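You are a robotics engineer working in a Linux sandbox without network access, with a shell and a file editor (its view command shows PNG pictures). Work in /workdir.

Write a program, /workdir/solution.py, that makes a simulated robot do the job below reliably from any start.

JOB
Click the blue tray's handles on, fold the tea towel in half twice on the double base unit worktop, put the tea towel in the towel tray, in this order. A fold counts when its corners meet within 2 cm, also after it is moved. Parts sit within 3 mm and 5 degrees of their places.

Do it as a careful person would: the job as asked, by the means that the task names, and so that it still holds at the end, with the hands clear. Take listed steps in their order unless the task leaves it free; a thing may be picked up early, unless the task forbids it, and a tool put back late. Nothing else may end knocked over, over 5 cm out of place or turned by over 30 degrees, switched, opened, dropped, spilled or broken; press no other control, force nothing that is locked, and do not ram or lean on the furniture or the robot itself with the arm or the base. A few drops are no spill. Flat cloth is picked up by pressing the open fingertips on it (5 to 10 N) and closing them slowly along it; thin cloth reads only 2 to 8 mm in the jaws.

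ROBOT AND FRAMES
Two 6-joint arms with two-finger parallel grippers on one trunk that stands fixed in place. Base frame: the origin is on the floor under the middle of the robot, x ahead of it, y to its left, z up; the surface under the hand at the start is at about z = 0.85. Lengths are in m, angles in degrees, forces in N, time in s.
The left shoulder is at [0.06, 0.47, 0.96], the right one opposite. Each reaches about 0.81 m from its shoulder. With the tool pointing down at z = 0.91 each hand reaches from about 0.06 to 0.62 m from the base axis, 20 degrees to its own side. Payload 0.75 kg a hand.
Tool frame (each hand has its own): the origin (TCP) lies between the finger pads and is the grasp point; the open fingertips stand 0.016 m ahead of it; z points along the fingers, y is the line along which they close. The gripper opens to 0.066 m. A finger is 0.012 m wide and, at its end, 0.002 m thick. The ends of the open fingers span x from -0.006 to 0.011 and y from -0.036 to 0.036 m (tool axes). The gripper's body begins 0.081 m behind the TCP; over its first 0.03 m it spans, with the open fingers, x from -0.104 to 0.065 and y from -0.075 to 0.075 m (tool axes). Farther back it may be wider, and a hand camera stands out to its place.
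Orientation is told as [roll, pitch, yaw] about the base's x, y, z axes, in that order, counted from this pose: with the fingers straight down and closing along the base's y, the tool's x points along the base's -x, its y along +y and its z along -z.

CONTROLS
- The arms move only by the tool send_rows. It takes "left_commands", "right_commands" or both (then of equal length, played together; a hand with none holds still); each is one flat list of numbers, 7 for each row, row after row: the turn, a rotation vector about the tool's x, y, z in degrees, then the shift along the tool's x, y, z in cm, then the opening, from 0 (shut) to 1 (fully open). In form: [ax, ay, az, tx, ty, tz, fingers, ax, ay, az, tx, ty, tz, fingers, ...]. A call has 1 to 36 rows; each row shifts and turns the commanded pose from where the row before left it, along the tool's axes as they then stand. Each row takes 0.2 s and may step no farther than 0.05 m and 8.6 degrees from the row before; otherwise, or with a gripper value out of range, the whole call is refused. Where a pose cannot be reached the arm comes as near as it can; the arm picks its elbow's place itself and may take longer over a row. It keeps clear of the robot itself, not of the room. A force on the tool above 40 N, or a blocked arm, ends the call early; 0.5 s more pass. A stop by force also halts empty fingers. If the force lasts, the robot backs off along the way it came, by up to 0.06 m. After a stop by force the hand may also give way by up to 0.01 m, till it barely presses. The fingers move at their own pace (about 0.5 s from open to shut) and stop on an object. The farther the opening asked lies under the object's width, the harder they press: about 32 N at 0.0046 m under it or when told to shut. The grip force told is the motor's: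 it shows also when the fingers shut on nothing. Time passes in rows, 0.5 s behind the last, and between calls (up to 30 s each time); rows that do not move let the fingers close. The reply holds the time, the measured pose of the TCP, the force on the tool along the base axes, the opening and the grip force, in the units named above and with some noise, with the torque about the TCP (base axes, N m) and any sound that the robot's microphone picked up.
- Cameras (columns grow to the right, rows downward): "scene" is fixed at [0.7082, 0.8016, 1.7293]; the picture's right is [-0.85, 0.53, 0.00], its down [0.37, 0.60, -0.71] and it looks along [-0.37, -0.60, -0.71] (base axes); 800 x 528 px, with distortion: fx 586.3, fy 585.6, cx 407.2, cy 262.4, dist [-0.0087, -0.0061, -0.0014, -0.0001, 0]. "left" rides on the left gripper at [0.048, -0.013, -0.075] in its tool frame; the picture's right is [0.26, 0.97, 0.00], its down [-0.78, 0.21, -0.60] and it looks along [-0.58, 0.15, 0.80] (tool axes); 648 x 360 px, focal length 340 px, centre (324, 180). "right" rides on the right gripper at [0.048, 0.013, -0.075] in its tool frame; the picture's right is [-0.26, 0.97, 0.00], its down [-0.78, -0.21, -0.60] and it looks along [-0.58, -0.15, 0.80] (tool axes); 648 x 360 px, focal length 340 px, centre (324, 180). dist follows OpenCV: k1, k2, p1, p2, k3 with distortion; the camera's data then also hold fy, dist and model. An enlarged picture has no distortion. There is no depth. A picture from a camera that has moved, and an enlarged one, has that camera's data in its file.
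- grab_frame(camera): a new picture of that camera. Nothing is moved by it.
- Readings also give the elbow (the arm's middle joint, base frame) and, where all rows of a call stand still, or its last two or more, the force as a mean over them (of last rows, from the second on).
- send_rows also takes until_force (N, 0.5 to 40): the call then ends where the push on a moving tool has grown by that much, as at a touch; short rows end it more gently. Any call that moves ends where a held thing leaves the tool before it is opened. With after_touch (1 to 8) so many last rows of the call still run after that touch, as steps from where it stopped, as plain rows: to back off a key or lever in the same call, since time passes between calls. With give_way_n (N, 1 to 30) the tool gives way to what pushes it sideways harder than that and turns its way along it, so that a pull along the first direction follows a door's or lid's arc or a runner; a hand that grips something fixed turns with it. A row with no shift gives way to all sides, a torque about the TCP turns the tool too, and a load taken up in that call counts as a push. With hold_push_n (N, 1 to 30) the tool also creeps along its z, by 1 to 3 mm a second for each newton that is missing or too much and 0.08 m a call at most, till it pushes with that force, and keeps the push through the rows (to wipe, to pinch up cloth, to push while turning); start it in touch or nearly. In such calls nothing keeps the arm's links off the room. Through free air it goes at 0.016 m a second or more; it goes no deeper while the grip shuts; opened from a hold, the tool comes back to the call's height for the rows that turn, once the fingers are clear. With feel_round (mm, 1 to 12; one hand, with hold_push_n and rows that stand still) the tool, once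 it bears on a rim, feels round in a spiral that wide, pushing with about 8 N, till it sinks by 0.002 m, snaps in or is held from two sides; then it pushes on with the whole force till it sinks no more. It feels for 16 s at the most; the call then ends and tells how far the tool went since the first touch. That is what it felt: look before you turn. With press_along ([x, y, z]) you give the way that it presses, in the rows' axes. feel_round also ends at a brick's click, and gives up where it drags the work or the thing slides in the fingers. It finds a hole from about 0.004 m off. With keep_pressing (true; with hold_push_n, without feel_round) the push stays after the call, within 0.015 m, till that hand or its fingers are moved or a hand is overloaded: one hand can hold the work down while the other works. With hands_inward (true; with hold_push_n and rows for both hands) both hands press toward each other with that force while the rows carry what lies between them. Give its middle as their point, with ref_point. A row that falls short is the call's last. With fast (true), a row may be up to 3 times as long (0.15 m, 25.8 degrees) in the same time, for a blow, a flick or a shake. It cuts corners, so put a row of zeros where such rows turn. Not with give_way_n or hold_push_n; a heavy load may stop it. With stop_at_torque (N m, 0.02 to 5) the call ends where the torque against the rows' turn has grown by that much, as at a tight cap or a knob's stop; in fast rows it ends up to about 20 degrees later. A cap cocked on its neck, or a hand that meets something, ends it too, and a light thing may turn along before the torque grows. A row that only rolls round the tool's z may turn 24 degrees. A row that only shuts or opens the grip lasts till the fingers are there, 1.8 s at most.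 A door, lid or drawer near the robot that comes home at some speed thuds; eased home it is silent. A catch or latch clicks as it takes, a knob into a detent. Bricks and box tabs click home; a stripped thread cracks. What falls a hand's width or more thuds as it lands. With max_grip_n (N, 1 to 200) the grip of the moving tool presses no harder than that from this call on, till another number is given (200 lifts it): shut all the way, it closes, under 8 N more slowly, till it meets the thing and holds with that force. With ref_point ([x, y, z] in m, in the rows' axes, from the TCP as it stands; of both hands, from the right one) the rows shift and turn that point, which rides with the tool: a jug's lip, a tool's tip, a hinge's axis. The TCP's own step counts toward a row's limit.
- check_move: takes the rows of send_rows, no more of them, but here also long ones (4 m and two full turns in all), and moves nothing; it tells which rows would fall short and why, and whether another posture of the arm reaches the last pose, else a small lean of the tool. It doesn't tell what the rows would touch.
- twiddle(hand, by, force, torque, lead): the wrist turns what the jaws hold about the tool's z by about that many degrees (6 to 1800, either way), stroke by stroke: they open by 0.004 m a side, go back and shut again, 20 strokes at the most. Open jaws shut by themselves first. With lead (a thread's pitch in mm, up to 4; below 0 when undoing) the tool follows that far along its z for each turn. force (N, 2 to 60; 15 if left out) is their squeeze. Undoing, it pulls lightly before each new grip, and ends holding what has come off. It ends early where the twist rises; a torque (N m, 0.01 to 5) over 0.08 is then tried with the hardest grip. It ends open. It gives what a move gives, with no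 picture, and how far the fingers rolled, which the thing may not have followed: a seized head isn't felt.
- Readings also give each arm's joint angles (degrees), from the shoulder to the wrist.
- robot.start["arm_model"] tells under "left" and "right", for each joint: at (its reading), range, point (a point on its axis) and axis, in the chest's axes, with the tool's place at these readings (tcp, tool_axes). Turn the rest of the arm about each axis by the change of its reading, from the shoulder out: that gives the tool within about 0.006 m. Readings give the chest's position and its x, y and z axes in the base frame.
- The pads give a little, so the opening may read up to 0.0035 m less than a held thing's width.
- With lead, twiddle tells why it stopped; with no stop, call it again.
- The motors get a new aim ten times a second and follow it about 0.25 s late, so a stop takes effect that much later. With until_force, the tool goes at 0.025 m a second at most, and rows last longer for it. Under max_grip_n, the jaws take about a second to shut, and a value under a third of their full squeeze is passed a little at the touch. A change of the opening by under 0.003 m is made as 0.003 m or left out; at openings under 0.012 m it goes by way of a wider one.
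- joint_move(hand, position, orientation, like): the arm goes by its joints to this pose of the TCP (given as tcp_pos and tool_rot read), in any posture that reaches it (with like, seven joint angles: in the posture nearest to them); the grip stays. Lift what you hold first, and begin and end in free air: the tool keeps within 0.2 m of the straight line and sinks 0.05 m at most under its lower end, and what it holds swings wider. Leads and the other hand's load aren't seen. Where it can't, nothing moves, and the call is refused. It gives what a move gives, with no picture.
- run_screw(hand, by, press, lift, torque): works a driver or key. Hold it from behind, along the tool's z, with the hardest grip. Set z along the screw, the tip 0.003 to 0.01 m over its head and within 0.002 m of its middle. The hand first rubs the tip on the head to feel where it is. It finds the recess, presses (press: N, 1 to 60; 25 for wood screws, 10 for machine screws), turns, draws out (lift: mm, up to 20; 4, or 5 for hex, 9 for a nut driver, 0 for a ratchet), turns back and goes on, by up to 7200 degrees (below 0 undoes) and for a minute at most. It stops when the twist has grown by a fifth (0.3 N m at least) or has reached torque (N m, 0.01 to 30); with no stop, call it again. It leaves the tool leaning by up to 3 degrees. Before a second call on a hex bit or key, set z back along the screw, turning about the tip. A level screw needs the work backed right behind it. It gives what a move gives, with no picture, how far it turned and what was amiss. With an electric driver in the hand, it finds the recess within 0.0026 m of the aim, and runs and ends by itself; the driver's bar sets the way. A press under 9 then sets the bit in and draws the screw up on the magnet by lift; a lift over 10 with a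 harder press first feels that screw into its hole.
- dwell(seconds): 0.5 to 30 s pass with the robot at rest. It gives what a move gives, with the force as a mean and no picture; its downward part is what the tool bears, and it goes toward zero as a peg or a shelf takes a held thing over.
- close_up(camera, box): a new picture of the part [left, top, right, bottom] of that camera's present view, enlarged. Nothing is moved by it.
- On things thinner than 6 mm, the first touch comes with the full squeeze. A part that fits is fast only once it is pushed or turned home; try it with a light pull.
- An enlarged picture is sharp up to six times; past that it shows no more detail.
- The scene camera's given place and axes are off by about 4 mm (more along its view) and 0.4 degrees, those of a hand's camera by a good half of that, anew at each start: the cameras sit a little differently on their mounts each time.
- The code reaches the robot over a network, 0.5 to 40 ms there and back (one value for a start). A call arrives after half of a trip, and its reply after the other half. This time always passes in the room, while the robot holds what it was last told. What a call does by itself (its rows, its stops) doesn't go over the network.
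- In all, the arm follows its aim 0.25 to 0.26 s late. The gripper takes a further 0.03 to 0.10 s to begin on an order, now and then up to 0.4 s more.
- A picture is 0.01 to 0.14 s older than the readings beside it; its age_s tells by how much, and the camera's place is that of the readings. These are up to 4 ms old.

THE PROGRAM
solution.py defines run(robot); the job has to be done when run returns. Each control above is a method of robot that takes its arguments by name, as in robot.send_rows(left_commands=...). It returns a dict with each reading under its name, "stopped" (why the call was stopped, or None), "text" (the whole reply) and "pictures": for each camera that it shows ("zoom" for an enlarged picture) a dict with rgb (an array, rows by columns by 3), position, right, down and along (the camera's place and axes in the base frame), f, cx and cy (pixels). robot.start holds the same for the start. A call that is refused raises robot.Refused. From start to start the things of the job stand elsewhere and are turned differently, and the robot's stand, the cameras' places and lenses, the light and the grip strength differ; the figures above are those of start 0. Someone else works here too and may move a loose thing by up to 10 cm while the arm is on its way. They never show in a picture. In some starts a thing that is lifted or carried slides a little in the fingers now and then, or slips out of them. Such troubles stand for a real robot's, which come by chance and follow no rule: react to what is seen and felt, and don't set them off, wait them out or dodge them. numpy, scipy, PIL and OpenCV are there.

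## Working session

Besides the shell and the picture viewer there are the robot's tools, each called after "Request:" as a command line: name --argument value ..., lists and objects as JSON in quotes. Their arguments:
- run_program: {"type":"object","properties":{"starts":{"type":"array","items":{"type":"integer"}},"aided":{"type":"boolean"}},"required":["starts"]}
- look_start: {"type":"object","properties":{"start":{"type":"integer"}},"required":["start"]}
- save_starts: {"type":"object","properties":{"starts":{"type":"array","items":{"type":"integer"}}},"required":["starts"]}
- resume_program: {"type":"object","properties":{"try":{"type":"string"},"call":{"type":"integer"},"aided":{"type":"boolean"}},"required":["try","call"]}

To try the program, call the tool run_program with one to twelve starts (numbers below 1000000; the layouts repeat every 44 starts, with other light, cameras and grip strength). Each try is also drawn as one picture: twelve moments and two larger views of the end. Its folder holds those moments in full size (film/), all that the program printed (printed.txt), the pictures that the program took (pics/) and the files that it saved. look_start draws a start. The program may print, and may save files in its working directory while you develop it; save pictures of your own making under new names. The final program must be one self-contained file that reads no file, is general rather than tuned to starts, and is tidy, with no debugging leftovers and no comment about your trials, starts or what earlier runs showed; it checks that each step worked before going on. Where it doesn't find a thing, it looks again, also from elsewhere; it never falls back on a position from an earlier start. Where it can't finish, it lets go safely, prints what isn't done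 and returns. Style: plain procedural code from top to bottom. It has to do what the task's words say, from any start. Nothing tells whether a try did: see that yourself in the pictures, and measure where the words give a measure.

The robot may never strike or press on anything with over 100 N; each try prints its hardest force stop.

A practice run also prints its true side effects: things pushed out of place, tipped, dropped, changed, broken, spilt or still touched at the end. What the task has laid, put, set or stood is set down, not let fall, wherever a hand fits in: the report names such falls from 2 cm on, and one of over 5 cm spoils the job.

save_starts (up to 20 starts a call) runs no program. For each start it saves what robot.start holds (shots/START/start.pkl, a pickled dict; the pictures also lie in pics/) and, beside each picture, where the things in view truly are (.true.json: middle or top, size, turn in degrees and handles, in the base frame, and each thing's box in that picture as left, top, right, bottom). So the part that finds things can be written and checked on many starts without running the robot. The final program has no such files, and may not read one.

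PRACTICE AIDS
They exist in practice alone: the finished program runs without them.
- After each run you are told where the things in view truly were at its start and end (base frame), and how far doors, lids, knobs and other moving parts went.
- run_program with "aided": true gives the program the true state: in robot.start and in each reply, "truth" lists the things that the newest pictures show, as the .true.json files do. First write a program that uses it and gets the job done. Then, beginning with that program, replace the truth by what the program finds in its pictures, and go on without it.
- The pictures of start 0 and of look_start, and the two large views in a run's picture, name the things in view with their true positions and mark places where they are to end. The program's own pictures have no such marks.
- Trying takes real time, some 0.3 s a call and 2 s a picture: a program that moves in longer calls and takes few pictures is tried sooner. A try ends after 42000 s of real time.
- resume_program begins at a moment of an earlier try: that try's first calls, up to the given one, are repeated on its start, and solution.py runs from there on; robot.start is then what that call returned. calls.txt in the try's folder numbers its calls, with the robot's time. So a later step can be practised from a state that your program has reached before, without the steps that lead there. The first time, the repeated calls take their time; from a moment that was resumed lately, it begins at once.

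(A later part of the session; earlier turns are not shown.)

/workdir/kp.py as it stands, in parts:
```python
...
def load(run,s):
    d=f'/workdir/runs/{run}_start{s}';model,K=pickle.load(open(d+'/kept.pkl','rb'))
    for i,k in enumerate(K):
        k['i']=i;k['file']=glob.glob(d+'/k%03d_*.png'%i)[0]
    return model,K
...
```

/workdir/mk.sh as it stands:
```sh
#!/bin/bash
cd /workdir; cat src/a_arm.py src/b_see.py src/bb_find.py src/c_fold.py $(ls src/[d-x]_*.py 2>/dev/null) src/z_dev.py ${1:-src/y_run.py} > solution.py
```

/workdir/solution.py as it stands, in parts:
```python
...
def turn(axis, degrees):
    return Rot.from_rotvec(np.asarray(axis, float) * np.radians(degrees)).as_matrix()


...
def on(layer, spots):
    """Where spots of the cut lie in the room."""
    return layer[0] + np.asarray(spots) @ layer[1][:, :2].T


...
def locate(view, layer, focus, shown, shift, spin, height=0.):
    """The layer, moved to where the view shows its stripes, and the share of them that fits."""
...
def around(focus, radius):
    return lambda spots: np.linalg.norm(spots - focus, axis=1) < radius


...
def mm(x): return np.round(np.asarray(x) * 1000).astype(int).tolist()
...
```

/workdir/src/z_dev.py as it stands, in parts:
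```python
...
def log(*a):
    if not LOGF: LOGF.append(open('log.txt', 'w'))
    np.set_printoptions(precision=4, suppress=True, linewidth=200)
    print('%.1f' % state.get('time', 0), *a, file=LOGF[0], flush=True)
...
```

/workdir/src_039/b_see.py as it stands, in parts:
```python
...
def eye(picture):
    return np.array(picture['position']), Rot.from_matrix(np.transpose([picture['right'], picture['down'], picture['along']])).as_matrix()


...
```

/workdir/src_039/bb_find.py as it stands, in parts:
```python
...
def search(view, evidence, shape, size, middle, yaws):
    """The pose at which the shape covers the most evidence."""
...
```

View /workdir/v/m.png

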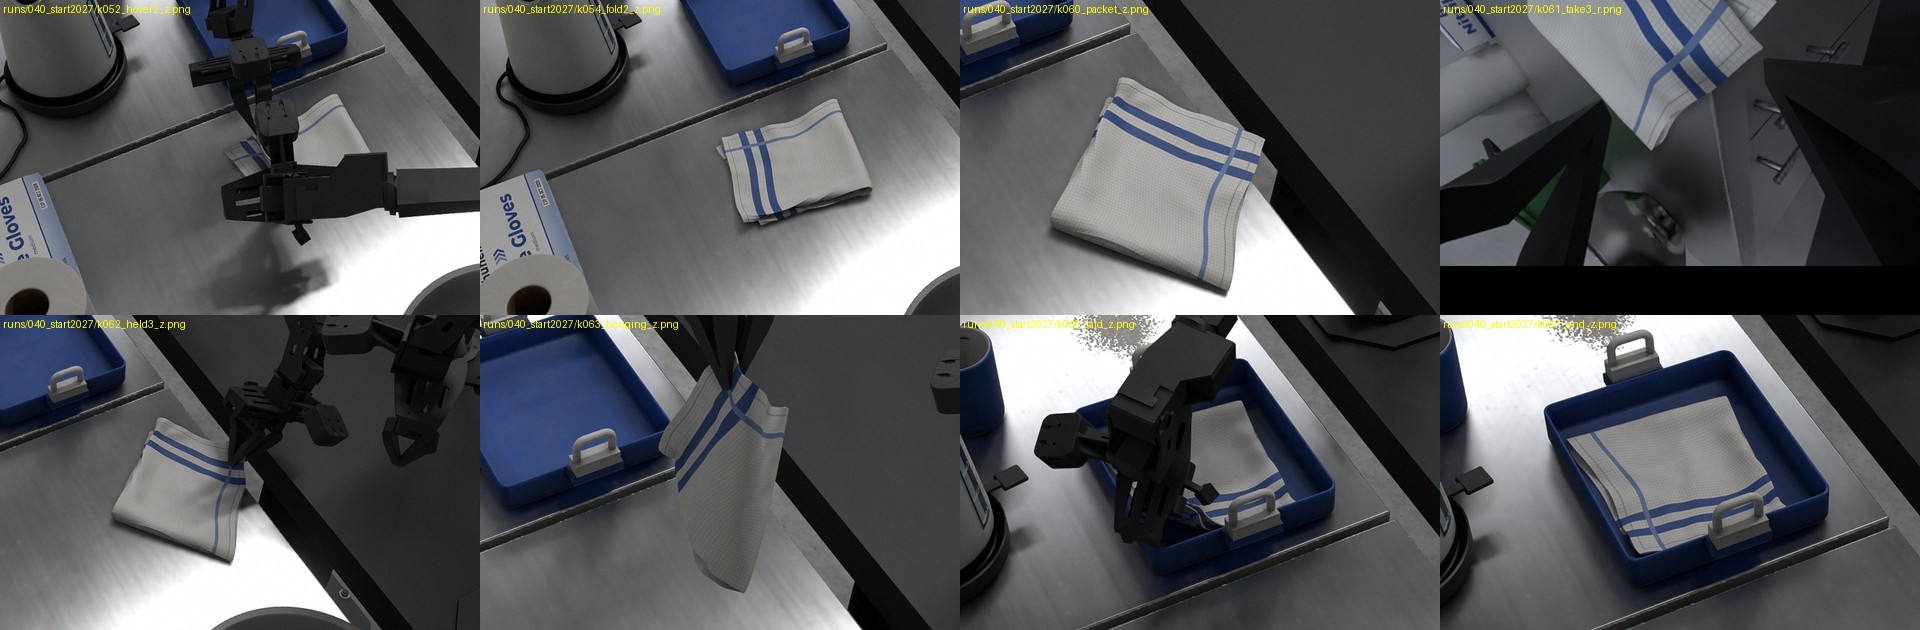

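```bash
cd /workdir; cat > st6.py <<'E'
import re,glob,sys,json,pickle,numpy as np
np.set_printoptions(linewidth=220,suppress=True,precision=1)
def arr(s): return np.array(json.loads(s),float)
A=r'(\[[-\d, \[\]]*\])'
def T(k):
    t=[t for t in k['truth'] or [] if t['name']=='tea towel']
    return t[0] if t else None
def pk(t):
    c=np.array(t['own_corners']); d=c.mean(0)[:2]-np.array(t['centre'][:2]); b=np.arctan2(d[1],d[0])
    R=np.array([[np.cos(b),np.sin(b),0],[-np.sin(b),np.cos(b),0],[0,0,1]])
    return (c-c[3])@R.T*1000
for d in sorted(sum([glob.glob('runs/%s_*'%a) for a in sys.argv[1:]],[])):
    m,K=pickle.load(open(d+'/kept.pkl','rb'));L=open(d+'/log.txt').read()
    f=[k for k in K if k['tag']=='fold2' and T(k)];e=[k for k in K if k['tag']=='end' and T(k)]
    if not f or not e: continue
    f,e=pk(T(f[0])),pk(T(e[-1]))
    over=arr(re.findall(r'BROUGHT.* over %s'%A,L)[-1]);held=arr(re.search(r'HELD3 max \d+ %s %s'%(A,A),L)[2])
    fm=lambda v:' '.join('%3.0f'%x for x in v)
    g=lambda t:re.findall(r'%s r err %s F %s'%(t,A,A),L)[-1]
    print('%-10s'%d[5:].replace('_start',' '),'edge',re.findall(r'EDGE (\S+)',L)[-1].rjust(3),'look',fm(arr(re.findall(r'LOOK take3.*scene %s'%A,L)[-1])),'| under',fm(arr(g('under')[0])),'| lifted',fm(arr(g('lifted')[0])),'F',fm(arr(g('lifted')[1])),'| shut',fm(arr(g('shut')[0])),'| gain',fm(-held[:,2]-over),'| shift',fm((e-f)[:3,0]),'|',fm((e-f)[:3,1]),'| y',fm(held[:,0]))
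E
python st6.py 039 040
```

```text
039 881    edge  -1 look  -1   0   0 | under  -1   0   0 | lifted  -1  -2  -6 F  -1  -4  -1 | shut   0   1   0 | gain   1   3   4  -5 | shift   2  -3  -3 |   4   5   5 | y  -4   2  -2  -9
039 887    edge   0 look  -1  -2  -2 | under  -2  -2  -2 | lifted   0   0  -1 F  -2  -8   0 | shut   0   0  -4 | gain   3   4   6  -3 | shift   1  -2  -1 |   0  -2   0 | y -10  -2  -3 -13
039 894    edge   1 look   3   0  -3 | under   2  -1  -2 | lifted  -1   1  -5 F  -2  -6   0 | shut   0   0  -3 | gain   4   5   7  -1 | shift  -1  -3  -1 |   2  -1   2 | y  -2   1  -3  -5
039 900    edge  -2 look  -5  -2   2 | under   0  -1  -2 | lifted  -2   0  -4 F  -1  -6   0 | shut   0   1  -2 | gain   4   4   5  -1 | shift   1  -2  -3 |   2   3   2 | y   2   0  -2  -1
039 905    edge   0 look  -3   1   0 | under   2  -2   0 | lifted  -2  -2  -5 F  -1  -6  -1 | shut  -1   1   0 | gain   0   1   2  -4 | shift   0  -3  -3 |   1  -1   0 | y  -6   0  -2  -4
039 913    edge  -1 look   2  -3   0 | under   0   0   2 | lifted  -1   0  -3 F  -2  -6  -1 | shut   2  -1  -4 | gain   5   7   9  -2 | shift   1  -1  -2 |   1  -2  -0 | y  -8  -2  -5  -6
039 927    edge  -2 look  -2   3   0 | under  -1  -1  -1 | lifted  -1   1  -7 F   0  -1  -3 | shut   2   0   1 | gain   0   1   2  -3 | shift  -1  -3  -3 |   2   3   4 | y   1   0  -2  -4
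039 933    edge   1 look  -4   1   0 | under   2  -2  -2 | lifted  -2   0  -7 F   0   0  -3 | shut   1   0   0 | gain   1   1   2  -6 | shift   0  -2  -1 |   3   2   3 | y -11  -7  -6 -11
039 937    edge   1 look   1  -2   0 | under   0  -2  -1 | lifted  -1   1  -4 F  -2  -6  -1 | shut   2  -1  -2 | gain   2   2   4  -4 | shift   0  -3  -2 |   2   0   3 | y  -7  -3  -2  -8
039 940    edge   0 look  -3  -2  -2 | under  -2   0   0 | lifted  -1   0  -9 F   0   2  -2 | shut   3  -1   0 | gain -11   0   2  -2 | shift  -2  -6  -5 |   2   3   4 | y  -2  -3  -4  -7
039 959    edge   0 look  -1   0  -1 | under  -1  -2  -1 | lifted  -1   0  -8 F   0   1  -3 | shut   0   0   3 | gain  -1  -2  -1  -5 | shift  -3  -5  -6 |   3  -1   1 | y   1   6   1   0
039 964    edge  -1 look   0   0   2 | under   0  -1  -1 | lifted  -1   1 -10 F  -2  -3  -1 | shut  -1   1   1 | gain  -3  -1  -1  -5 | shift   1  -3  -3 |   3   4   4 | y  -7   2   0  -2
040 2024   edge   0 look  -3   0  -1 | under   2   0  -1 | lifted  -1  -1  -7 F  -1   1  -4 | shut   0  -1  -2 | gain   3   2   2  -3 | shift   0  -2  -2 |   2   2   3 | y   1  -3  -4  -3
040 2027   edge  -2 look  -3  -1   2 | under  -1  -1   0 | lifted   1  -2  -8 F   0   0  -2 | shut   0  -1  -1 | gain   2   0   2 -10 | shift  10   9   8 |   3   5   6 | y  13   2  -3   4
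040 2030   edge  -1 look  -2   1  -1 | under  -5   2   2 | lifted   1  -4  -9 F   0   0  -4 | shut   1   0  -1 | gain   1   0   2  -1 | shift  -0  -3  -2 |   5   5   4 | y  12  -1  -2   4
040 2033   edge  -2 look   0   0  -1 | under   3  -2  -1 | lifted  -1   0  -7 F  -1   0  -3 | shut   1   0  -2 | gain   5   3   5  -2 | shift  -2  -2  -2 |   2   5   7 | y   5   6  -1   3
040 2036   edge   0 look   1   0   1 | under   5  -1  -2 | lifted  -2  -2 -10 F   0  -1  -3 | shut  -1   1   3 | gain  -2  -3  -2  -6 | shift  -1  -6  -5 |   1   4   2 | y   9   5   1   2
040 2039   edge   1 look   0   1   2 | under   2  -2  -2 | lifted  -4  -1  -7 F   0  -1  -3 | shut   3   1   3 | gain   2   0   2  -6 | shift  -3  -3  -3 |   4   5   6 | y  -1  -3  -4  -4
040 2042   edge  -1 look  -4  -3  -2 | under   3  -2  -2 | lifted   0  -2  -7 F   0  -1  -4 | shut  -1   0   0 | gain   1   0   1  -5 | shift  -0  -3  -3 |   1   2   3 | y  -4  -4  -2  -5
040 2045   edge  -1 look  -1   2   0 | under   2  -1  -1 | lifted  -1  -2  -9 F  -2  -2  -2 | shut   1   2   3 | gain  -2  -2   1  -6 | shift   2   0   0 |  -1   1   1 | y   8   7   3   3
040 2048   edge  -1 look  -1   1   0 | under   4  -2  -3 | lifted  -2   1  -8 F   0  -1  -3 | shut   1  -3  -1 | gain   2   2   4  -4 | shift  -1  -4  -4 |   2   2   3 | y   0  -1  -2  -2
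040 2051   edge  -1 look   0  -1   0 | under   0  -1  -4 | lifted   1  -1  -1 F  -3  -9   0 | shut   1  -2  -5 | gain   5   5   7  -1 | shift  -2  -2  -3 |   1  -0   1 | y   0  -3  -2  -5
040 2054   edge  -2 look  -1  -2  -1 | under   1  -2  -2 | lifted   0  -3 -10 F  -1  -2  -3 | shut   0   0   2 | gain  -1  -1   2  -5 | shift  -1  -1  -1 |   1   3   4 | y   4   1   1   0
040 2057   edge  -1 look   0   0  -1 | under  -3  -2   0 | lifted   2   1  -2 F  -2  -7   0 | shut   1  -1  -4 | gain   4   4   6  -1 | shift  -2  -3  -3 |  -1   2   3 | y  -5  -5  -4  -5
```

```bash
cd /workdir; cat mkres.sh; cat res6.py; python dec.py 036 037 038 039 040 | tail -65 | cut -c1-170
```

```text
#!/bin/bash
cd /workdir; (cat ${1:-res3.py}; sed -n '/^def finish/,$p' src/y_run.py) > /tmp/resrun.py; ./mk.sh /tmp/resrun.py


def resume(robot, run):
    model, kept = pickle.load(open('/workdir/runs/%s_start%s/kept.pkl' % (run, re.search(r'start(\d+)', os.getcwd()).group(1)), 'rb'))
    robot.start['pictures'] = {c: robot.grab_frame(camera=c)['pictures'][c] for c in ('scene', 'left', 'right')}
    robot.start['arm_model'] = model
    begin(robot); dev_params()
    flaws.update(kept[-1]['flaws']); mount.update(kept[-1]['mount']); DEV['offset'] = kept[-1]['offset']
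    state['truth'] = robot.grab_frame(camera='scene').get('truth')
    for hand in HANDS:
        wanted[hand] = pose(hand)
    return truth('double base unit worktop')[0]['top'][0] - 0.35 + DEV['offset'][0] + 0.001


def run(robot):
    edge = resume(robot, '031')
    P.update(dict(@@)); log(P)
    tray = find_tray(robot)[0]
    axes = turn(UP, 180 + heading(PACKET_CORNER)) @ np.diag([1., -1, 1])
    packet = np.r_[true_corners().mean(0)[:2] - axes[:2, :2] @ PACKET_CORNER, TOP + 4 * PLY], axes
    packet = find_layer(robot, packet, np.array([0.1, -0.14]), top_quarter, 0.17)[0]
    take(robot, packet, {'right': PACKET_CORNER}, top_quarter, edge, THIRD)
    look_truth(robot, 'held3'); log('HELD3', mm((true_corners() - tip('right')) @ pose('right')[1]))
    lay_in_tray(robot, tray)


def halves(tag, robot, tray, d):
    c = look_truth(robot, tag, tray[0]); q = c - c.mean(0)
    log(tag, 'max %.1f' % (1000 * np.linalg.norm(c[:, None] - c, axis=2).max()), 'along', mm(q @ d), 'across', mm(q @ np.cross(UP, d)), 'z', mm(c[:, 2] - TOP), 'from tip', mm((c.mean(0) - tip('right')) @ d), 'tipz', mm(tip('right')[2] - TOP), np.round(state['right_contact_force']).tolist())


def lay_in_tray(robot, tray):
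    tilt, length, roll = THIRD[0]['right'], P.get('length', 0.208), P.get('roll', 20)
    yaw = wrap(heading(tray[1][:, 0]) + 45, 180) - 84

    def leg(back, z, roll, gap=0):
        point = tray[0] + (0.126 - back - gap / 2) * way(yaw) + 0.005 * way(yaw + 90) + (FLOOR + z) * UP
        return {'right': (*reaching('right', point, side_on('right', 2, roll, yaw)), gap / JAW)}

    lifts = (0.02, 0.05, P.get('pinch', 44)), (0.09, 0.15, min(20, P.get('pinch', 44))), (0.13, length + 0.1, 0)
    move(robot, *[{'right': reaching('right', tip('right') + [x, 0, z], side_on('right', tilt, r))} for x, z, r in lifts], step=0.025)
    move(robot, leg(0.015, length + 0.1, 0), step=0.025)
    move(robot, leg(0.008, length + 0.006, 0), step=0.015)
    move(robot, *[leg(*p) for p in P.get('path', [(0.04, length - 0.025, 0), (length / 2 + 0.02, length / 2 + 0.005, 10)])], step=0.012)
    halves('mid', robot, tray, -way(yaw))
    z = P.get('z', 0.016)
    move(robot, leg(length - 0.016, z + 0.019, roll), leg(length - 0.003, z, roll), step=0.012)
    halves('laid', robot, tray, -way(yaw))
    if P.get('still'):
        move(robot, *[leg(length - 0.003 + P['still'] * g, z, roll, g) for g in (0.0001, 0.006, 0.012, 0.018, 0.018)], step=0.012)
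    else:
        jaws(robot, ['right'], 0.018, 4)
    halves('open', robot, tray, -way(yaw))
    move(robot, *[leg(length + b, zz, roll, 0.018) for b, zz in P.get('away', [(0.008, 0.05), (0.015, 0.11)])], step=0.012)
    halves('gone', robot, tray, -way(yaw))
    park(robot)
    halves('end', robot, tray, -way(yaw))
                  mx    my    ex    ey   m1x   m1y   m2x   m2y    hx    hy   tex   tey   dnx   dny fallx fally   plx   ply   trx   trz  lagx  lagy   yaw  free
038_start1000    6.0   3.0   1.0  -3.5   3.0   2.0   4.0  -1.0   0.0   2.0  11.5  -3.3  -1.5  -9.5  25.5  -7.5 -23.0 -12.0   3.0 -17.0   6.0   5.0  -7.3 352.0
038_start1009   -4.0  -1.0  -0.5  -3.0   5.0   4.0   4.0   0.0   0.0   1.0   3.9   4.0  -1.5 -10.5  15.5  -5.5 -21.0 -18.0   2.5 -15.0   3.0  -2.0  -9.9 355.0
038_start727    -4.0   2.0   0.5  -3.5   6.0   4.0   7.0  -4.0   1.0   3.0   6.3  -4.3  -3.5 -14.5  18.5  -6.5 -16.0 -15.0   3.5 -11.5   4.0  -2.0  -9.5 357.0
038_start750    -4.0  -3.0  -1.5  -4.5   8.0   5.0   2.0  -3.0   0.0   1.0   6.0  -1.5  -2.0 -13.0  18.0  -8.0 -22.0 -17.0   2.5 -16.5   3.0   1.0 -11.9 354.0
038_start755     0.0  -1.0   0.5  -2.5   5.0   4.0  -1.0  -4.0   0.0   0.0   5.1  -0.6  -2.0 -12.5  18.0  -6.5 -23.0 -16.0   3.0 -15.5   7.0   2.0 -10.8 354.0
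038_start762    -4.0   2.0   1.0  -2.5   6.0   3.0   4.0  -3.0   0.0   0.0   6.1   4.8  -2.5  -7.5  18.5  -5.5 -19.0 -16.0   0.0 -11.0   6.0   0.0  -9.0 355.0
038_start771    -1.0  -2.0   1.0  -2.0   5.0   3.0   3.0  -2.0   3.0   2.0   3.2  -2.9  -2.5 -11.5  16.5  -9.5 -22.0 -16.0   2.5 -16.0   2.0  -3.0  -9.9 353.0
038_start780     4.0   3.0   0.0  -3.5   4.0   2.0   1.0  -2.0  -1.0   2.0   8.4   1.1  -1.0 -10.0  19.0  -6.0 -19.0 -15.0   3.0 -15.0   4.0  -5.0 -10.6 354.0
038_start789     0.0   1.0  -0.5  -3.5   3.0   3.0   2.0  -1.0  -2.0   2.0   6.7   3.5  -2.5 -14.0  19.5  -4.0 -20.0 -20.0   5.0 -17.0  10.0  13.0  -7.3 357.0
038_start797     3.0  -4.0  -1.5  -5.5   2.0   2.0   5.0   0.0  -3.0   1.0  13.0  -0.1   1.5 -15.0  22.5  -5.0 -19.0 -19.0   9.0 -16.0   4.0   4.0  -4.6 356.0
038_start803     2.0   3.0   0.0  -3.5   3.0   3.0   3.0  -4.0  -1.0   2.0   8.6  -1.9  -1.0 -16.0  19.0  -6.0 -20.0 -18.0   6.5 -18.0   1.0   0.0 -10.8 354.0
038_start808     1.0   6.0   0.5  -0.5   3.0   2.0   2.0  -2.0   0.0   0.0   5.7   2.3  -1.0 -12.0  20.0  -4.0 -25.0 -17.0   3.5 -17.0   9.0  14.0  -5.4 353.0
039_start881     6.0   4.0   1.0  -2.0   3.0   2.0   5.0  -1.0   1.0   1.0  11.6   1.2  -0.5 -13.0  23.5  -3.0 -20.0 -16.0   4.0 -18.0   4.0   0.0  -5.6 355.0
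039_start887     6.0   6.0   1.0  -2.0   1.0   0.0   2.0   0.0   0.0   2.0   5.6   3.9   0.0  -8.5  17.0  -4.5 -19.0 -16.0   2.0 -13.5   6.0  -1.0  -4.1 357.0
039_start894    -3.0   6.0   2.0  -1.5   3.0   2.0   3.0  -3.0  -3.0   2.0   2.5   1.0  -3.0 -10.0  16.0  -5.0 -17.0 -15.0   0.0 -11.0   7.0  10.0  -4.9 359.0
039_start900    -1.0   1.0   0.0  -3.5   3.0   2.0   6.0  -2.0   1.0   2.0   9.7   0.9  -0.5  -7.0  23.5  -9.0 -26.0 -15.0   1.0 -16.0   7.0   2.0  -7.5 354.0
039_start905     2.0   1.0   2.0  -0.5   3.0   2.0   5.0  -1.0   1.0   2.0   6.0  -2.4  -2.0  -9.5  20.0  -7.5 -22.0 -13.0  -0.5 -15.0   6.0   0.0  -7.2 352.0
039_start913     6.0   1.0   0.0  -1.5   4.0   2.0   1.0   1.0   0.0   2.0   9.1   0.3  -1.5  -9.0  21.5  -7.0 -19.0 -15.0  -0.5 -14.0   4.0   5.0  -6.2 354.0
039_start927     2.0   0.0   2.0  -1.0   7.0   5.0   4.0  -3.0   1.0   1.0   9.6  -0.6  -1.5 -11.5  23.5  -7.5 -26.0 -16.0   0.5 -18.0   8.0   4.0  -9.9 354.0
039_start933     3.0   4.0   3.0  -0.5   5.0   2.0   3.0  -2.0   0.0   2.0   6.9  -0.8  -3.0  -6.5  21.0 -10.5 -22.0 -14.0  -2.5 -14.0   5.0  -1.0 -10.3 353.0
039_start937     5.0   4.0   0.5  -2.5   2.0   2.0   2.0  -2.0   0.0   1.0   7.3   0.6  -0.5  -7.0  18.5  -7.0 -19.0 -13.0   1.5 -14.5   5.0  -1.0  -7.7 356.0
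039_start940     0.0   4.0   1.5  -1.0   3.0   2.0   4.0   0.0  -3.0   0.0   8.5   3.7  -3.5 -10.0  25.5  -3.0 -26.0 -15.0   1.0 -17.0   7.0   4.0  -6.9 352.0
039_start959     2.0   1.0   0.0  -3.0   3.0   2.0   4.0  -1.0   1.0   1.0   7.2  -1.1  -1.0 -13.0  19.0  -6.0 -21.0 -16.0   5.5 -18.5   6.0   6.0  -8.8 355.0
039_start964     6.0   3.0   0.5  -3.5   2.0   1.0   1.0  -3.0   0.0   2.0   7.2  -2.2  -0.5  -6.0  19.5  -8.0 -21.0 -10.0  -0.5 -12.0   6.0  -2.0  -8.3 354.0
040_start2024    0.0  -3.0   2.0   0.0   5.0   3.0   5.0  -3.0   0.0   1.0  11.3  -2.6  -1.5  -7.5  25.5 -11.5 -26.0 -14.0  -2.0 -16.5   7.0   7.0  -9.9 353.0
040_start2027   -7.0  -3.0   1.0  -3.0   6.0   3.0  12.0  -4.0  -3.0   1.0  14.8  -0.4  -1.0  -8.0  27.0 -13.0 -28.0 -17.0  -1.0 -19.5   8.0   6.0 -15.1 352.0
040_start2030   -7.0  -4.0   1.0  -1.5  10.0   7.0   5.0   1.0   1.0   3.0   9.1   1.9  -1.5  -8.5  21.5  -5.5 -23.0 -13.0  -1.0 -16.5   6.0  -1.0 -13.1 354.0
040_start2033    0.0  -2.0  -0.5  -3.0   5.0   3.0   4.0   0.0   2.0   2.0   9.0   1.1  -2.0 -13.5  20.0  -4.5 -19.0 -17.0   6.0 -16.0   3.0  -1.0 -11.2 355.0
040_start2036    0.0  -3.0   1.0  -2.0   7.0   5.0   3.0  -1.0   1.0   2.0  10.3   2.2  -2.5 -11.5  22.5  -6.5 -21.0 -18.0   1.5 -15.0   3.0  -1.0 -10.9 355.0
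040_start2039    0.0  -2.0   2.0  -1.0   4.0   3.0   2.0  -1.0  -1.0   1.0   7.2  -1.2  -3.0 -13.0  22.0  -6.0 -23.0 -16.0  -0.5 -16.0   9.0  14.0  -8.0 354.0
040_start2042    2.0   0.0   0.5  -2.0   4.0   2.0   3.0  -2.0   1.0   1.0  10.1   3.9  -1.0  -4.0  24.0  -8.0 -25.0 -14.0  -3.5 -15.5   7.0   2.0  -7.9 352.0
040_start2045    2.0  -3.0  -0.5  -3.0   4.0   2.0   6.0  -1.0   1.0   2.0  12.3  -2.1  -1.5 -12.0  24.5  -8.0 -21.0 -16.0   4.5 -17.5   3.0   1.0  -9.1 353.0
040_start2048   -1.0   0.0   1.0  -2.5   2.0   1.0   6.0  -2.0   2.0   1.0   6.5  -0.3  -1.5 -12.0  18.5  -6.0 -20.0 -16.0   6.0 -17.0   5.0   3.0  -8.3 358.0
040_start2051    3.0  -2.0   2.0  -3.5   6.0   4.0   2.0  -2.0  -1.0   2.0  10.5   2.7  -1.5  -5.0  21.5 -10.0 -21.0 -15.0  -0.5 -14.0   5.0  -2.0 -13.6 354.0
040_start2054    0.0   1.0   0.5  -1.5   5.0   3.0   4.0  -2.0   0.0   2.0  10.1   3.5  -2.5 -11.0  22.5  -5.0 -22.0 -17.0   2.5 -16.0   7.0   1.0 -12.1 355.0
040_start2057    5.0  -2.0   1.0  -2.0   4.0   4.0   2.0  -1.0   1.0   2.0   9.5  -2.5  -1.5 -10.0  22.5  -5.0 -20.0 -11.0   1.5 -15.0   6.0   4.0  -7.1 354.0
mean             0.8   0.6   0.7  -2.4   4.3   2.8   3.6  -1.7   0.0   1.5   8.2   0.3  -1.6 -10.4  20.9  -6.7 -21.6 -15.5   1.9 -15.6   5.5   2.4  -8.9 354.4
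sd               3.5   2.9   1.0   1.2   1.9   1.3   2.2   1.4   1.4   0.8   2.7   2.4   1.0   2.9   2.9   2.2   2.7   2.1   2.7   2.0   2.0   4.6   2.5   1.7
corr along      0.28 -0.78 -0.21 -0.22  0.17  0.24 -0.06  0.29  0.24  0.13  0.53 -0.29  0.32 -0.04  0.37 -0.28 -0.10  0.04  0.10 -0.30 -0.25 -0.13 -0.21 -0.29
along -0.11333333333333338 2.4816034243117002
```

```bash
cd /workdir; diff src_038/d_cloth.py src/d_cloth.py | grep -n "pair\|crease\|goals\|path\|axes = " | cut -c1-220; python dec.py 038 039 040 >/dev/null; python - <<'E'
import numpy as np, itertools
R=np.load('/tmp/dec.npy'); cols='mx my ex ey m1x m1y m2x m2y hx hy tex tey dnx dny fallx fally plx ply trx trz lagx lagy yaw free'.split()
D={c:R[:,i] for i,c in enumerate(cols)}
run=np.repeat([0,1,2],12)
B=np.eye(3)[run]
obs=['hx','hy','plx','ply','lagx','lagy','yaw','free','m1x']
for y in ('mx','my','m1x','m2x'):
    out=[]
    for k in (0,1,2,3):
        for S in itertools.combinations([o for o in obs if o!=y],k):
            A=np.c_[B,*[D[s]-D[s].mean() for s in S]] if S else B
            c=np.linalg.lstsq(A,D[y],rcond=None)[0]; H=A@np.linalg.pinv(A); r=(D[y]-A@c)/(1-np.diag(H))
            out.append((k,r.std(),S,c.round(2)))
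    print(y)
    for k in range(4):
        for o in sorted([o for o in out if o[0]==k],key=lambda o:o[1])[:3]: print('  ',round(o[1],2),o[2],o[3])
E
```

```text
20:<     crease = mirror(pair, flat(target + drift * [0.5, 1, 0] + 0.002 * Y))
22:>     crease = mirror(pair, flat(target + drift * [0.5, 1, 0] + SECOND_LEAD))
24:<     goals = {hand: crease[0] + crease[1] @ starts[hand] + 0.0005 * X for hand in HANDS}
26:>     goals = {hand: crease[0] + crease[1] @ starts[hand] for hand in HANDS}
mx
   3.52 () [-0.08  2.83 -0.25]
   3.02 ('m1x',) [ 0.06  1.76  0.68 -1.05]
   3.33 ('yaw',) [-0.08  1.85  0.73  0.61]
   3.54 ('lagx',) [-0.24  2.93 -0.19 -0.25]
   2.98 ('ply', 'm1x') [ 0.56  1.31  0.63  0.45 -1.06]
   3.0 ('lagx', 'm1x') [-0.14  1.85  0.79 -0.34 -1.09]
   3.01 ('lagy', 'm1x') [ 0.06  1.6   0.85 -0.16 -1.17]
   2.83 ('plx', 'free', 'm1x') [-0.37  1.94  0.93  0.71 -1.27 -1.07]
   2.97 ('lagy', 'free', 'm1x') [ 0.12  1.6   0.78 -0.16 -0.48 -1.26]
   2.98 ('lagx', 'free', 'm1x') [-0.09  1.86  0.73 -0.37 -0.52 -1.19]
my
   2.36 () [ 0.75  2.92 -1.92]
   2.21 ('m1x',) [ 0.83  2.36 -1.44 -0.54]
   2.39 ('ply',) [ 0.91  2.77 -1.94  0.15]
   2.39 ('lagx',) [ 0.9   2.82 -1.97  0.25]
   2.23 ('ply', 'm1x') [ 1.    2.2  -1.45  0.16 -0.54]
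   2.24 ('lagx', 'm1x') [ 0.95  2.3  -1.5   0.21 -0.52]
   2.27 ('free', 'm1x') [ 0.81  2.36 -1.42  0.14 -0.52]
   2.26 ('plx', 'lagx', 'm1x') [ 0.85  2.32 -1.42  0.21  0.34 -0.44]
   2.27 ('ply', 'lagx', 'm1x') [ 1.12  2.15 -1.52  0.15  0.2  -0.52]
   2.27 ('ply', 'free', 'm1x') [ 1.04  2.14 -1.43  0.22  0.23 -0.5 ]
m1x
   1.84 () [4.42 3.25 5.17]
   1.41 ('yaw',) [ 4.41  4.1   4.32 -0.53]
   1.8 ('lagy',) [ 4.4   3.23  5.2  -0.1 ]
   1.86 ('hx',) [4.47 3.27 5.1  0.2 ]
   1.42 ('hx', 'yaw') [ 4.45  4.11  4.27  0.16 -0.52]
   1.44 ('lagy', 'yaw') [ 4.41  4.14  4.28  0.02 -0.54]
   1.45 ('yaw', 'free') [ 4.41  4.1   4.32 -0.52 -0.01]
   1.44 ('hx', 'lagy', 'yaw') [ 4.48  4.21  4.15  0.23  0.05 -0.57]
   1.46 ('hx', 'lagx', 'yaw') [ 4.52  4.1   4.21  0.21  0.09 -0.54]
   1.46 ('hx', 'plx', 'yaw') [ 4.48  4.1   4.26  0.17 -0.03 -0.51]
m2x
   2.3 () [3.   3.33 4.5 ]
   2.32 ('ply',) [ 2.76  3.55  4.53 -0.22]
   2.33 ('m1x',) [2.99 3.44 4.4  0.11]
   2.36 ('lagy',) [ 3.    3.33  4.5  -0.  ]
   2.36 ('ply', 'm1x') [ 2.74  3.66  4.43 -0.22  0.11]
   2.38 ('ply', 'lagy') [ 2.74  3.55  4.54 -0.23 -0.03]
   2.39 ('lagy', 'm1x') [2.99 3.45 4.4  0.01 0.11]
   2.38 ('plx', 'lagx', 'free') [ 3.17  3.39  4.27 -0.52 -0.32  0.49]
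   2.42 ('ply', 'lagy', 'm1x') [ 2.73  3.65  4.45 -0.23 -0.02  0.1 ]
   2.42 ('plx', 'lagy', 'free') [ 3.27  3.26  4.3  -0.4  -0.08  0.39]
```

```bash
cd /workdir; cat t_under.py | head -40; cat > t_hov.py <<'E'
import sys,glob,pickle,cv2,numpy as np,re,json,os
os.chdir('/workdir')
src=open('solution.py').read()
import types
S=types.ModuleType('S'); exec(src,S.__dict__)
S.dev_draw=lambda *a:None; S.log=lambda *a:None
def view(d,K,i):
    k=K[i]; pic=dict(k['pic']); pic['rgb']=cv2.imread(glob.glob('%s/k%03d_*'%(d,i))[0])[...,::-1].copy(); return pic,k['camera']
def tc(k): return np.array([t for t in k['truth'] if t['name']=='tea towel'][0]['own_corners'])
E=[]
for d in sorted(sum([glob.glob('runs/%s_*'%a) for a in sys.argv[1:]],[])):
    m,K=pickle.load(open(d+'/kept.pkl','rb'))
    i=[j for j,k in enumerate(K) if k['tag']=='far2'][-1]; h=i+1
    c=tc(K[i]); c1=tc(K[h])
    ax=S.turn(S.UP,86)
    guess=(np.r_[(c[0]+K[i]['offset'])[:2],S.TOP+0.004]-ax[:,:2]@S.NEAR_LEFT,ax)
    ax=S.turn(S.UP,-90+0)
    best=None
    for yaw in (-90,-95):
        ax=S.turn(S.UP,yaw)@np.diag([-1.,1,1])
        guess=(np.r_[(c[0]+K[i]['offset'])[:2],S.TOP+0.004]-ax[:,:2]@S.NEAR_LEFT,ax)
        r=S.locate(view(d,K,i),guess,S.NEAR_LEFT,S.left_end,0.015,5)
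        if best is None or r[1]>best[1]: best=r
    end,share=best
    g=(end[0]+[0.004,0.003,0],end[1])
    out=[]
    for rad in (0.05,0.065,0.08):
        e2,sh=S.locate(view(d,K,h),g,S.NEAR_LEFT,lambda s:S.around(S.NEAR_LEFT,rad)(s),0.003,1)
        out.append(np.r_[1000*(S.on(e2,S.NEAR_LEFT)-S.on(end,S.NEAR_LEFT)-(c1-c)[[0,3]].mean(0))[:2],sh])
    E.append(np.concatenate(out))
    print(d,'%.2f'%share,S.mm((c1-c)[[0,3]].mean(0))[:2],np.round(E[-1],2))
print(np.mean(E,0).round(2),np.std(E,0).round(2))
E
python t_hov.py 039 040
```

```text
import pickle,numpy as np,cv2,solution as S,glob,sys
from solution import *
S.log=lambda *a:None;S.dev_outline=lambda *a:None;S.dev_draw=lambda *a:None
from multiprocessing import Pool
def view(d,K,i):
    p=dict(K[i]['pic'],rgb=cv2.imread(glob.glob(f'{d}/k{i:03d}_*.png')[0])[...,::-1].copy());return p,K[i]['camera']
C=lambda k:np.array([t for t in k['truth'] if t['name']=='tea towel'][0]['own_corners'])
EDGE=cloth(np.linspace(1,0,40),0)
def exposed(top,low,margin):
    def shown(spots):
        at=spot_of(top,on(low,spots)); return (at[:,0]<np.interp(at[:,1],EDGE[:,1],EDGE[:,0])-margin)&(spots[:,0]>0.09)
    return shown
def top_from(c):
    a=heading(c[0]-c[1])-90; R=turn(UP,a)@np.diag([-1.,1,1]); p=np.r_[(c[0]+c[1])[:2]/2,TOP+2*PLY]-R[:,:2]@(NEAR_LEFT+NEAR_RIGHT)/2
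    return p,R
def one(d):
    m,K=pickle.load(open(d+'/kept.pkl','rb'));out=[]
    for tag in ('strip','turned'):
        idx=[i for i,k in enumerate(K) if k['tag']==tag and k['cam']=='zoom']
        if not idx: return d,None
        i=idx[0] if tag=='strip' else idx[-1]; v=view(d,K,i); c=C(K[i])+K[-1]['offset']
        top,s0=locate(v,top_from(c),STRIP_MIDDLE,near_half,0.01,5)
        ends={'left':locate(v,top,NEAR_LEFT,left_end,0.005,3)[0],'right':locate(v,top,np.array([-0.075,-0.17]),right_end,0.005,3)[0]}
        low=within(top,FIRST_CREASE); low=(low[0]-PLY*UP,low[1])
        sh=exposed(top,low,MARGIN)
        low1,s1=locate(v,low,np.array([0.13,0]),sh,0.004,0.8)
        sh=exposed(top,low1,MARGIN)
        low1,s1=locate(v,low1,np.array([0.13,0]),sh,0.002,0.5)
        A=low[1][:,:2]
        row=[s0,s1]
        for j,h in enumerate(HANDS):
            loc,s2=locate(v,low1,FAR[h],lambda at:exposed(ends[h],low1,MARGIN)(at)&around(FAR[h],0.13)(at),0.002,0.7)
            tr=(c[3-j]-c[j])@A
            row+=list(1000*(tr))+list(1000*((on(low,FAR[h])-on(top,NEAR[h]))@A-tr))+list(1000*((on(ends[h],NEAR[h])-c[j])@A))+list(1000*((on(low1,FAR[h])-c[3-j])@A))+list(1000*((on(loc,FAR[h])-c[3-j])@A))+[s2]
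        out.append(row)
    return d,np.array(out)
MARGIN=float(sys.argv[1])
if __name__=='__main__':
    np.set_printoptions(precision=1,suppress=True,linewidth=220)
    R=[r for r in Pool(8).map(one,sorted(sum([glob.glob('runs/%s_*'%a) for a in sys.argv[2:]],[]))) if r[1] is not None]
runs/039_start881 0.84 [3, 2] [ 0.5   1.    0.    1.59 -5.02  0.84 -0.41 -4.34  0.64]
runs/039_start887 0.82 [1, 0] [ 0.63  0.43  0.91  1.28 -0.05  0.86  1.16 -0.56  0.75]
runs/039_start894 0.85 [3, 2] [ 0.27 -0.29  0.88  0.84 -2.01  0.84  0.56 -2.68  0.73]
runs/039_start900 0.92 [4, 2] [ 0.35 -0.73  0.99  0.35 -0.73  0.99  0.35 -0.73  0.99]
runs/039_start905 0.94 [3, 2] [-0.21  0.08  0.97 -0.18 -0.25  0.91 -1.51  0.34  0.75]
runs/039_start913 0.86 [4, 2] [-0.78  0.2   0.91 -0.64 -0.22  0.81 -2.37 -0.04  0.73]
runs/039_start927 0.82 [7, 5] [-1.6  -1.04  0.9  -2.32 -1.59  0.85 -3.39 -2.02  0.72]
runs/039_start933 0.88 [5, 2] [-0.84 -0.03  0.92 -0.94 -0.4   0.87 -0.86 -0.93  0.74]
runs/039_start937 0.92 [2, 2] [ 1.2  -1.31  1.    1.2  -1.31  1.    1.2  -1.31  1.  ]
runs/039_start940 0.89 [3, 2] [ 0.15 -0.7   1.   -0.11 -0.64  1.   -0.11 -0.64  1.  ]
runs/039_start959 0.89 [3, 2] [ 1.5   1.5   0.   -3.23 -2.31  0.68 -3.23 -2.31  0.68]
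runs/039_start964 0.97 [2, 1] [ 0.51 -0.64  0.96  0.43 -0.6   0.93  0.39 -0.66  0.93]
runs/040_start2024 0.90 [5, 3] [-1.    0.    0.   -1.    0.    0.   -0.76  0.26  0.55]
runs/040_start2027 0.86 [6, 3] [-1.04 -1.51  0.94 -1.29 -1.29  0.94 -1.62 -1.1   0.94]
runs/040_start2030 0.79 [10, 7] [-1.69 -1.84  0.88 -1.74 -2.6   0.81 -3.58 -3.22  0.68]
runs/040_start2033 0.92 [5, 3] [-0.5 -0.   0.  -0.5 -0.   0.  -0.5 -0.   0. ]
runs/040_start2036 0.86 [7, 5] [-1.03 -1.6   0.94 -0.78 -1.35  0.94 -0.78 -1.35  0.94]
runs/040_start2039 0.92 [4, 3] [ 0.05 -1.1   1.    0.19 -1.02  0.96  0.33 -0.67  0.88]
runs/040_start2042 0.94 [4, 2] [-0.51 -0.43  0.99 -0.55 -0.36  0.99 -0.58 -0.43  0.97]
runs/040_start2045 0.83 [4, 2] [-0.27 -0.22  0.9   0.04 -0.84  0.81  0.21 -0.55  0.7 ]
runs/040_start2048 0.84 [2, 1] [-0.08  0.29  0.9  -0.36 -0.26  0.88 -0.68 -0.3   0.79]
runs/040_start2051 0.89 [6, 4] [-1.28 -0.83  1.   -1.28 -0.83  1.   -1.51 -0.99  0.98]
runs/040_start2054 0.89 [5, 3] [-0.5   0.    0.   -0.5   0.    0.   -4.87 -0.65  0.75]
runs/040_start2057 0.91 [4, 4] [-0.45 -0.33  0.95 -0.49 -0.72  0.93 -0.61 -1.08  0.78]
[-0.28 -0.38  0.75 -0.42 -1.02  0.79 -0.96 -1.08  0.78] [0.81 0.79 0.39 1.09 1.1  0.31 1.53 1.1  0.21]
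```

```bash
cd /workdir; for r in runs/0*_start*; do n=${r#runs/}; echo "${n%%_*} $(grep -h '^ *path = \[(0\.\|0.021 / length\|leg(-0.008' $r/solution.py 2>/dev/null | tr -s ' ' | tr '\n' ' ' | cut -c1-260)"; done | uniq; python st1.py 039 040 | tail -30 | cut -c1-200
```

```text
004 
005 
006 
007 
008 
009 
010 
011 
012 
013 
014 
015 
016 
017 
018 
019  path = [(0.04, 0.09, 45), (0.2, 0.24, 42), (0.3, 0.33, 30), (0.4, 0.42, 14), (0.5, 0.46, 0), (0.62, 0.41, 0), (0.78, 0.25, 0), (1 - 0.03 / length, 0.04 / length, 0)] 
020  path = [(0.04, 0.09, 45), (0.2, 0.24, 42), (0.3, 0.33, 30), (0.4, 0.42, 14), (0.5, 0.46, 0), (0.62, 0.41, 0), (0.78, 0.25, 0), (1 - 0.03 / length, 0.04 / length, 0)] 
021  path = [(0.04, 0.1, SCOOP_ROLL), (0.2, 0.24, SCOOP_ROLL), (0.3, 0.33, 30), (0.4, 0.42, 14), (0.5, 0.46, 0), (0.62, 0.41, 0), (0.78, 0.25, 0), (1 - 0.03 / length, 0.04 / length, 0)] 
022  path = [(0.04, 0.1, SCOOP_ROLL), (0.2, 0.24, SCOOP_ROLL), (0.3, 0.33, 30), (0.4, 0.42, 14), (0.5, 0.46, 0)]  move(robot, leg(-0.008, 0.022, 0), step=0.01) 
023  path = [(0.04, 0.1, P['roll0']), (0.2, 0.24, P['rolls'][0]), (0.3, 0.33, P['rolls'][1]), (0.4, 0.42, P['rolls'][2]), (0.5, 0.46, 0)]  path += [(0.65, 0.43, 0), (0.82, 0.27, 0), (1 - 0.021 / length, 0.04 / length, 0)]  move(robot, leg(-0.008, 0.022, 0), step=0
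024  path = [(0.04, 0.11, SCOOP_ROLL), (0.2, 0.27, SCOOP_ROLL), (0.3, 0.35, SCOOP_ROLL), (0.4, 0.42, 26), (0.5, 0.46, 10)]  path += [(0.65, 0.43, 0), (0.82, 0.27, 0), (1 - 0.021 / length, 0.04 / length, 0)]  move(robot, leg(-0.008, 0.022, 0), step=0.01) 
025  path = [(0.04, 0.11, roll), (0.2, 0.27, roll), (0.3, 0.35, roll), (0.4, 0.42, 26), (0.5, 0.46, 10), (0.65, 0.43, 0), (0.82, 0.27, 0)]  path += [(1 - 0.008 / length, 0.042 / length, 0)] * (P['overshoot'] and style is SECOND) + [(1 - 0.021 / length, 0.04 / leng
026  path = [(0.04, 0.11, roll), (0.2, 0.27, roll), (0.3, 0.35, roll), (0.4, 0.42, 26), (0.5, 0.46, 10), (0.65, 0.43, 0), (0.82, 0.27, 0)]  path += [(1 - 0.008 / length, 0.042 / length, 0)] * (P['overshoot'] and style is SECOND) + [(1 - 0.021 / length, 0.04 / leng
027  path = [(0.04, 0.11, roll), (0.2, 0.27, roll), (0.3, 0.35, roll), (0.4, 0.42, 26), (0.5, 0.46, 10), (0.65, 0.43, 0), (0.82, 0.27, 0)]  path += [(1 - 0.008 / length, 0.042 / length, 0)] * (P['overshoot'] and style is SECOND) + [(1 - 0.021 / length, 0.04 / leng
028  path = [(0.04, 0.11, roll), (0.2, 0.27, roll), (0.3, 0.35, roll), (0.4, 0.42, 26), (0.5, 0.46, 10), (0.65, 0.43, 0), (0.82, 0.27, 0)]  move(robot, *[leg(*point) for point in path], leg(1 - 0.021 / length, 0.04 / length, 0), step=0.022)  move(robot, leg(-0.008
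029  path = [(0.04, 0.11, roll), (0.2, 0.27, roll), (0.3, 0.35, roll), (0.4, 0.42, 26), (0.5, 0.46, 10), (0.65, 0.43, 0), (0.82, 0.27, 0)]  move(robot, *[leg(*point) for point in path], leg(1 - 0.021 / length, 0.04 / length, 0), step=0.022)  move(robot, leg(-0.008
030  path = [(0.04, 0.11, roll), (0.2, 0.27, roll), (0.3, 0.35, roll), (0.4, 0.42, 26), (0.5, 0.46, 10), (0.65, 0.43, 0), (0.82, 0.27, 0)]  move(robot, *[leg(*point) for point in path], leg(1 - 0.021 / length, 0.04 / length, 0), step=0.022)  move(robot, leg(-0.008
031  path = [(0.04, 0.11, roll), (0.2, 0.27, roll), (0.3, 0.35, roll), (0.4, 0.42, 26), (0.5, 0.46, 10), (0.65, 0.43, 0), (0.82, 0.27, 0)]  move(robot, *[leg(*point) for point in path], leg(1 - 0.021 / length, 0.04 / length, 0), step=0.022)  move(robot, leg(-0.008
032  path = [(0.04, 0.11, roll), (0.2, 0.27, roll), (0.3, 0.35, roll), (0.4, 0.42, 26), (0.5, 0.46, 10), (0.65, 0.43, 0), (0.82, 0.27, 0)]  move(robot, *[leg(*point) for point in path], leg(1 - 0.021 / length, 0.04 / length, 0), step=0.022)  move(robot, leg(-0.008
033  path = [(0.04, 0.11, roll), (0.2, 0.27, roll), (0.3, 0.35, roll), (0.4, 0.42, 26), (0.5, 0.46, 10), (0.65, 0.43, 0), (0.82, 0.27, 0)]  move(robot, *[leg(*point) for point in path], leg(1 - 0.021 / length, 0.04 / length, 0), step=0.022)  move(robot, leg(-0.008
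034  path = [(0.04, 0.11, roll), (0.2, 0.27, roll), (0.3, 0.35, roll), (0.4, 0.42, 26), (0.5, 0.46, 10), (0.65, 0.43, 0), (0.82, 0.27, 0)]  move(robot, *[leg(*point) for point in path], leg(1 - 0.021 / length, 0.04 / length, 0), step=0.022)  move(robot, leg(-0.008
035  path = [(0.04, 0.11, roll), (0.2, 0.27, roll), (0.3, 0.35, roll), (0.4, 0.42, 26), (0.5, 0.46, 10), (0.65, 0.43, 0), (0.82, 0.27, 0)]  move(robot, *[leg(*point) for point in path], leg(1 - 0.021 / length, 0.04 / length, 0), step=0.022)  move(robot, leg(-0.008
036  path = [(0.04, 0.11, roll), (0.2, 0.27, roll), (0.3, 0.35, roll), (0.4, 0.42, 26), (0.5, 0.46, 10), (0.65, 0.43, 0), (0.82, 0.27, 0)]  move(robot, *[leg(*point) for point in path], leg(1 - 0.021 / length, 0.04 / length, 0), step=0.022)  move(robot, leg(-0.008
037  path = [(0.04, 0.11, roll), (0.2, 0.27, roll), (0.3, 0.35, roll), (0.4, 0.42, 26), (0.5, 0.46, 10), (0.65, 0.43, 0), (0.82, 0.27, 0)]  move(robot, *[leg(*point) for point in path], leg(1 - 0.021 / length, 0.04 / length, 0), step=0.022)  move(robot, leg(-0.008
038  path = [(0.04, 0.11, roll), (0.2, 0.27, roll), (0.3, 0.35, roll), (0.4, 0.42, 26), (0.5, 0.46, 10), (0.65, 0.43, 0), (0.82, 0.27, 0)]  move(robot, *[leg(*point) for point in path], leg(1 - 0.021 / length, 0.04 / length, 0), step=0.022)  move(robot, leg(-0.008
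039  path = [(0.04, 0.11, roll), (0.2, 0.27, roll), (0.3, 0.35, roll), (0.4, 0.42, 26), (0.5, 0.46, 10), (0.65, 0.43, 0), (0.82, 0.27, 0)]  move(robot, *[leg(*point) for point in path], leg(1 - 0.021 / length, 0.04 / length, 0), step=0.022)  move(robot, leg(-0.008
040  path = [(0.04, 0.11, roll), (0.2, 0.27, roll), (0.3, 0.35, roll), (0.4, 0.42, 26), (0.5, 0.46, 10), (0.65, 0.43, 0), (0.82, 0.27, 0)]  move(robot, *[leg(*point) for point in path], leg(1 - 0.021 / length, 0.04 / length, 0), step=0.022)  move(robot, leg(-0.008
                  mx    my  taut   trz   trl   fin   f-t    m1   m23  hand  tipz  tabx  tabz    mx    my  taut   trz   trl   fin   f-t    m1   m23  hand  tipz  tabx  tabz
039_start881       4    10    15    11    19    18     3    -1    -1     0     9     1    15    -9    12    12    15    16    17     5     0     4     0     7     1    14
039_start887       4    12    14    10    21    19     5    -1    -1    -1     8    -1    12    -7    13    10    16    17    17     7     1     3     0     8     0    13
039_start894       5    11    11     7    19    17     6    -1     1     0     8     1    12    -6    12     9    12    14    16     7     0     4     0     8    -2     7
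039_start900       6    11    14     9    18    16     2    -3     0     0     8    -1    14    -8    12    11    13    16    19     8     1     3     0     8     2    12
039_start905      12     8    15    10    21    25    10     0    -1     0    11     2    15    -5    10    10    13    15    16     6     0     3     0     6     0    12
039_start913       7     9    14     7    18    18     4    -4    -1     1     9    -1    10    -9    11    13    19    21    21     8     3     5     1     9    -2    16
039_start927       4    10    13     9    19    17     4    -1     1     0     8     1    11   -10    13    12    15    16    16     4     1     4     1     8     0    13
039_start933       8    10    12     4    21    20     8    -2     0     0    10     3    10    -3    13    11    15    16    16     5     2     2     2     9    -2    12
039_start937       7    11    11     8    19    16     5    -1     0     1     9    -2    10    -3    13    12    14    16    19     7     0     0     0    14     1    12
039_start940       5    10    12    10    17    16     4    -2     0    -1     9     1    10    -8    14    11    14    16    16     5     2     0    -2     8    -2    10
039_start959       7     9    13    10    21    17     4    -2     0     1     9     1    13   -10     8    11    13    15    17     6     1     5     0    14     0    11
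039_start964      13    10    11     7    17    17     6    -4    -1     2    13    -1     8    -4    11    15    18    19    27    12     4     5     2    10     1    16
040_start2024      4    11    14     9    20    17     3    -1    -1    -1     9     2    12    -8    13    11    14    16    17     6     2     3    -1     8     0    13
040_start2027      3    10    14    11    17    15     1    -1    -1    -1     7     0    13    -9    14    11    13    15    18     7     0     4    -1     7     2    12
040_start2030      4     9    14    11    19    16     2    -1    -1     0     8     1    14    -8    14    13    13    13    20     7     1     2     0     9     0    11
040_start2033      6     9    14    11    19    17     3    -3     0     0    10     0    11   -11    10     8    14    17    16     8     3     3    -2     8     1    12
040_start2036      3    10    13    10    16    16     3    -1    -1     0     9     0    14   -10    12     8    12    14    17     9     1     7    -1     8     1    10
040_start2039      8     9    12     7    20    18     6    -3     0     0    10     3    12    -7    13    13    15    15    17     4     3    -1    -1     7    -1    13
040_start2042      7    12    12    10    21    18     6    -2     0    -1     8     1    14    -5    13    10    15    17    17     7     0     1     0     8     1    11
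040_start2045      5    11    14    12    20    17     3    -1    -1     0     8     0    16    -9    11    12    16    17    18     6     0     3    -1     8     1    13
040_start2048      4    12    14    13    21    16     2    -1     0     0     9    -1    14    -8    12    10    13    15    19     9     0     5    -1     9     1    13
040_start2051      5    10    13    10    20    15     2    -1    -1     1     9    -1    13    -7    14    14    13    13    21     7     1     3    -1     6     0    13
040_start2054      5    10    13    11    19    16     3    -1     0     0     8     1    14    -6    14    13    16    17    18     5     0     0     0    11     1    13
040_start2057      9    11    12     8    20    19     7    -1    -1     1    11    -2    10    -5    12     9    12    14    17     8     0     3     0     8     0    12
mean             6.0  10.2  13.1   9.4  19.4  17.3   4.2  -1.6  -0.4   0.1   9.0   0.3  12.4  -7.3  12.2  11.2  14.3  15.9  18.0   6.8   1.1   3.0  -0.2   8.6   0.2  12.2
sd               2.5   1.0   1.2   2.0   1.4   2.0   2.1   1.0   0.6   0.8   1.3   1.4   2.0   2.2   1.5   1.8   1.8   1.7   2.4   1.8   1.2   1.9   1.0   2.0   1.2   1.8
corr            1.00 -0.32 -0.33 -0.49  0.13  0.60  0.76 -0.39 -0.09  0.56  0.83  0.02 -0.39  1.00  0.24  0.20  0.10 -0.00  0.22  0.10 -0.09 -0.43  0.50  0.18 -0.17  0.01
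L/R corr 0.6002999623067725
```

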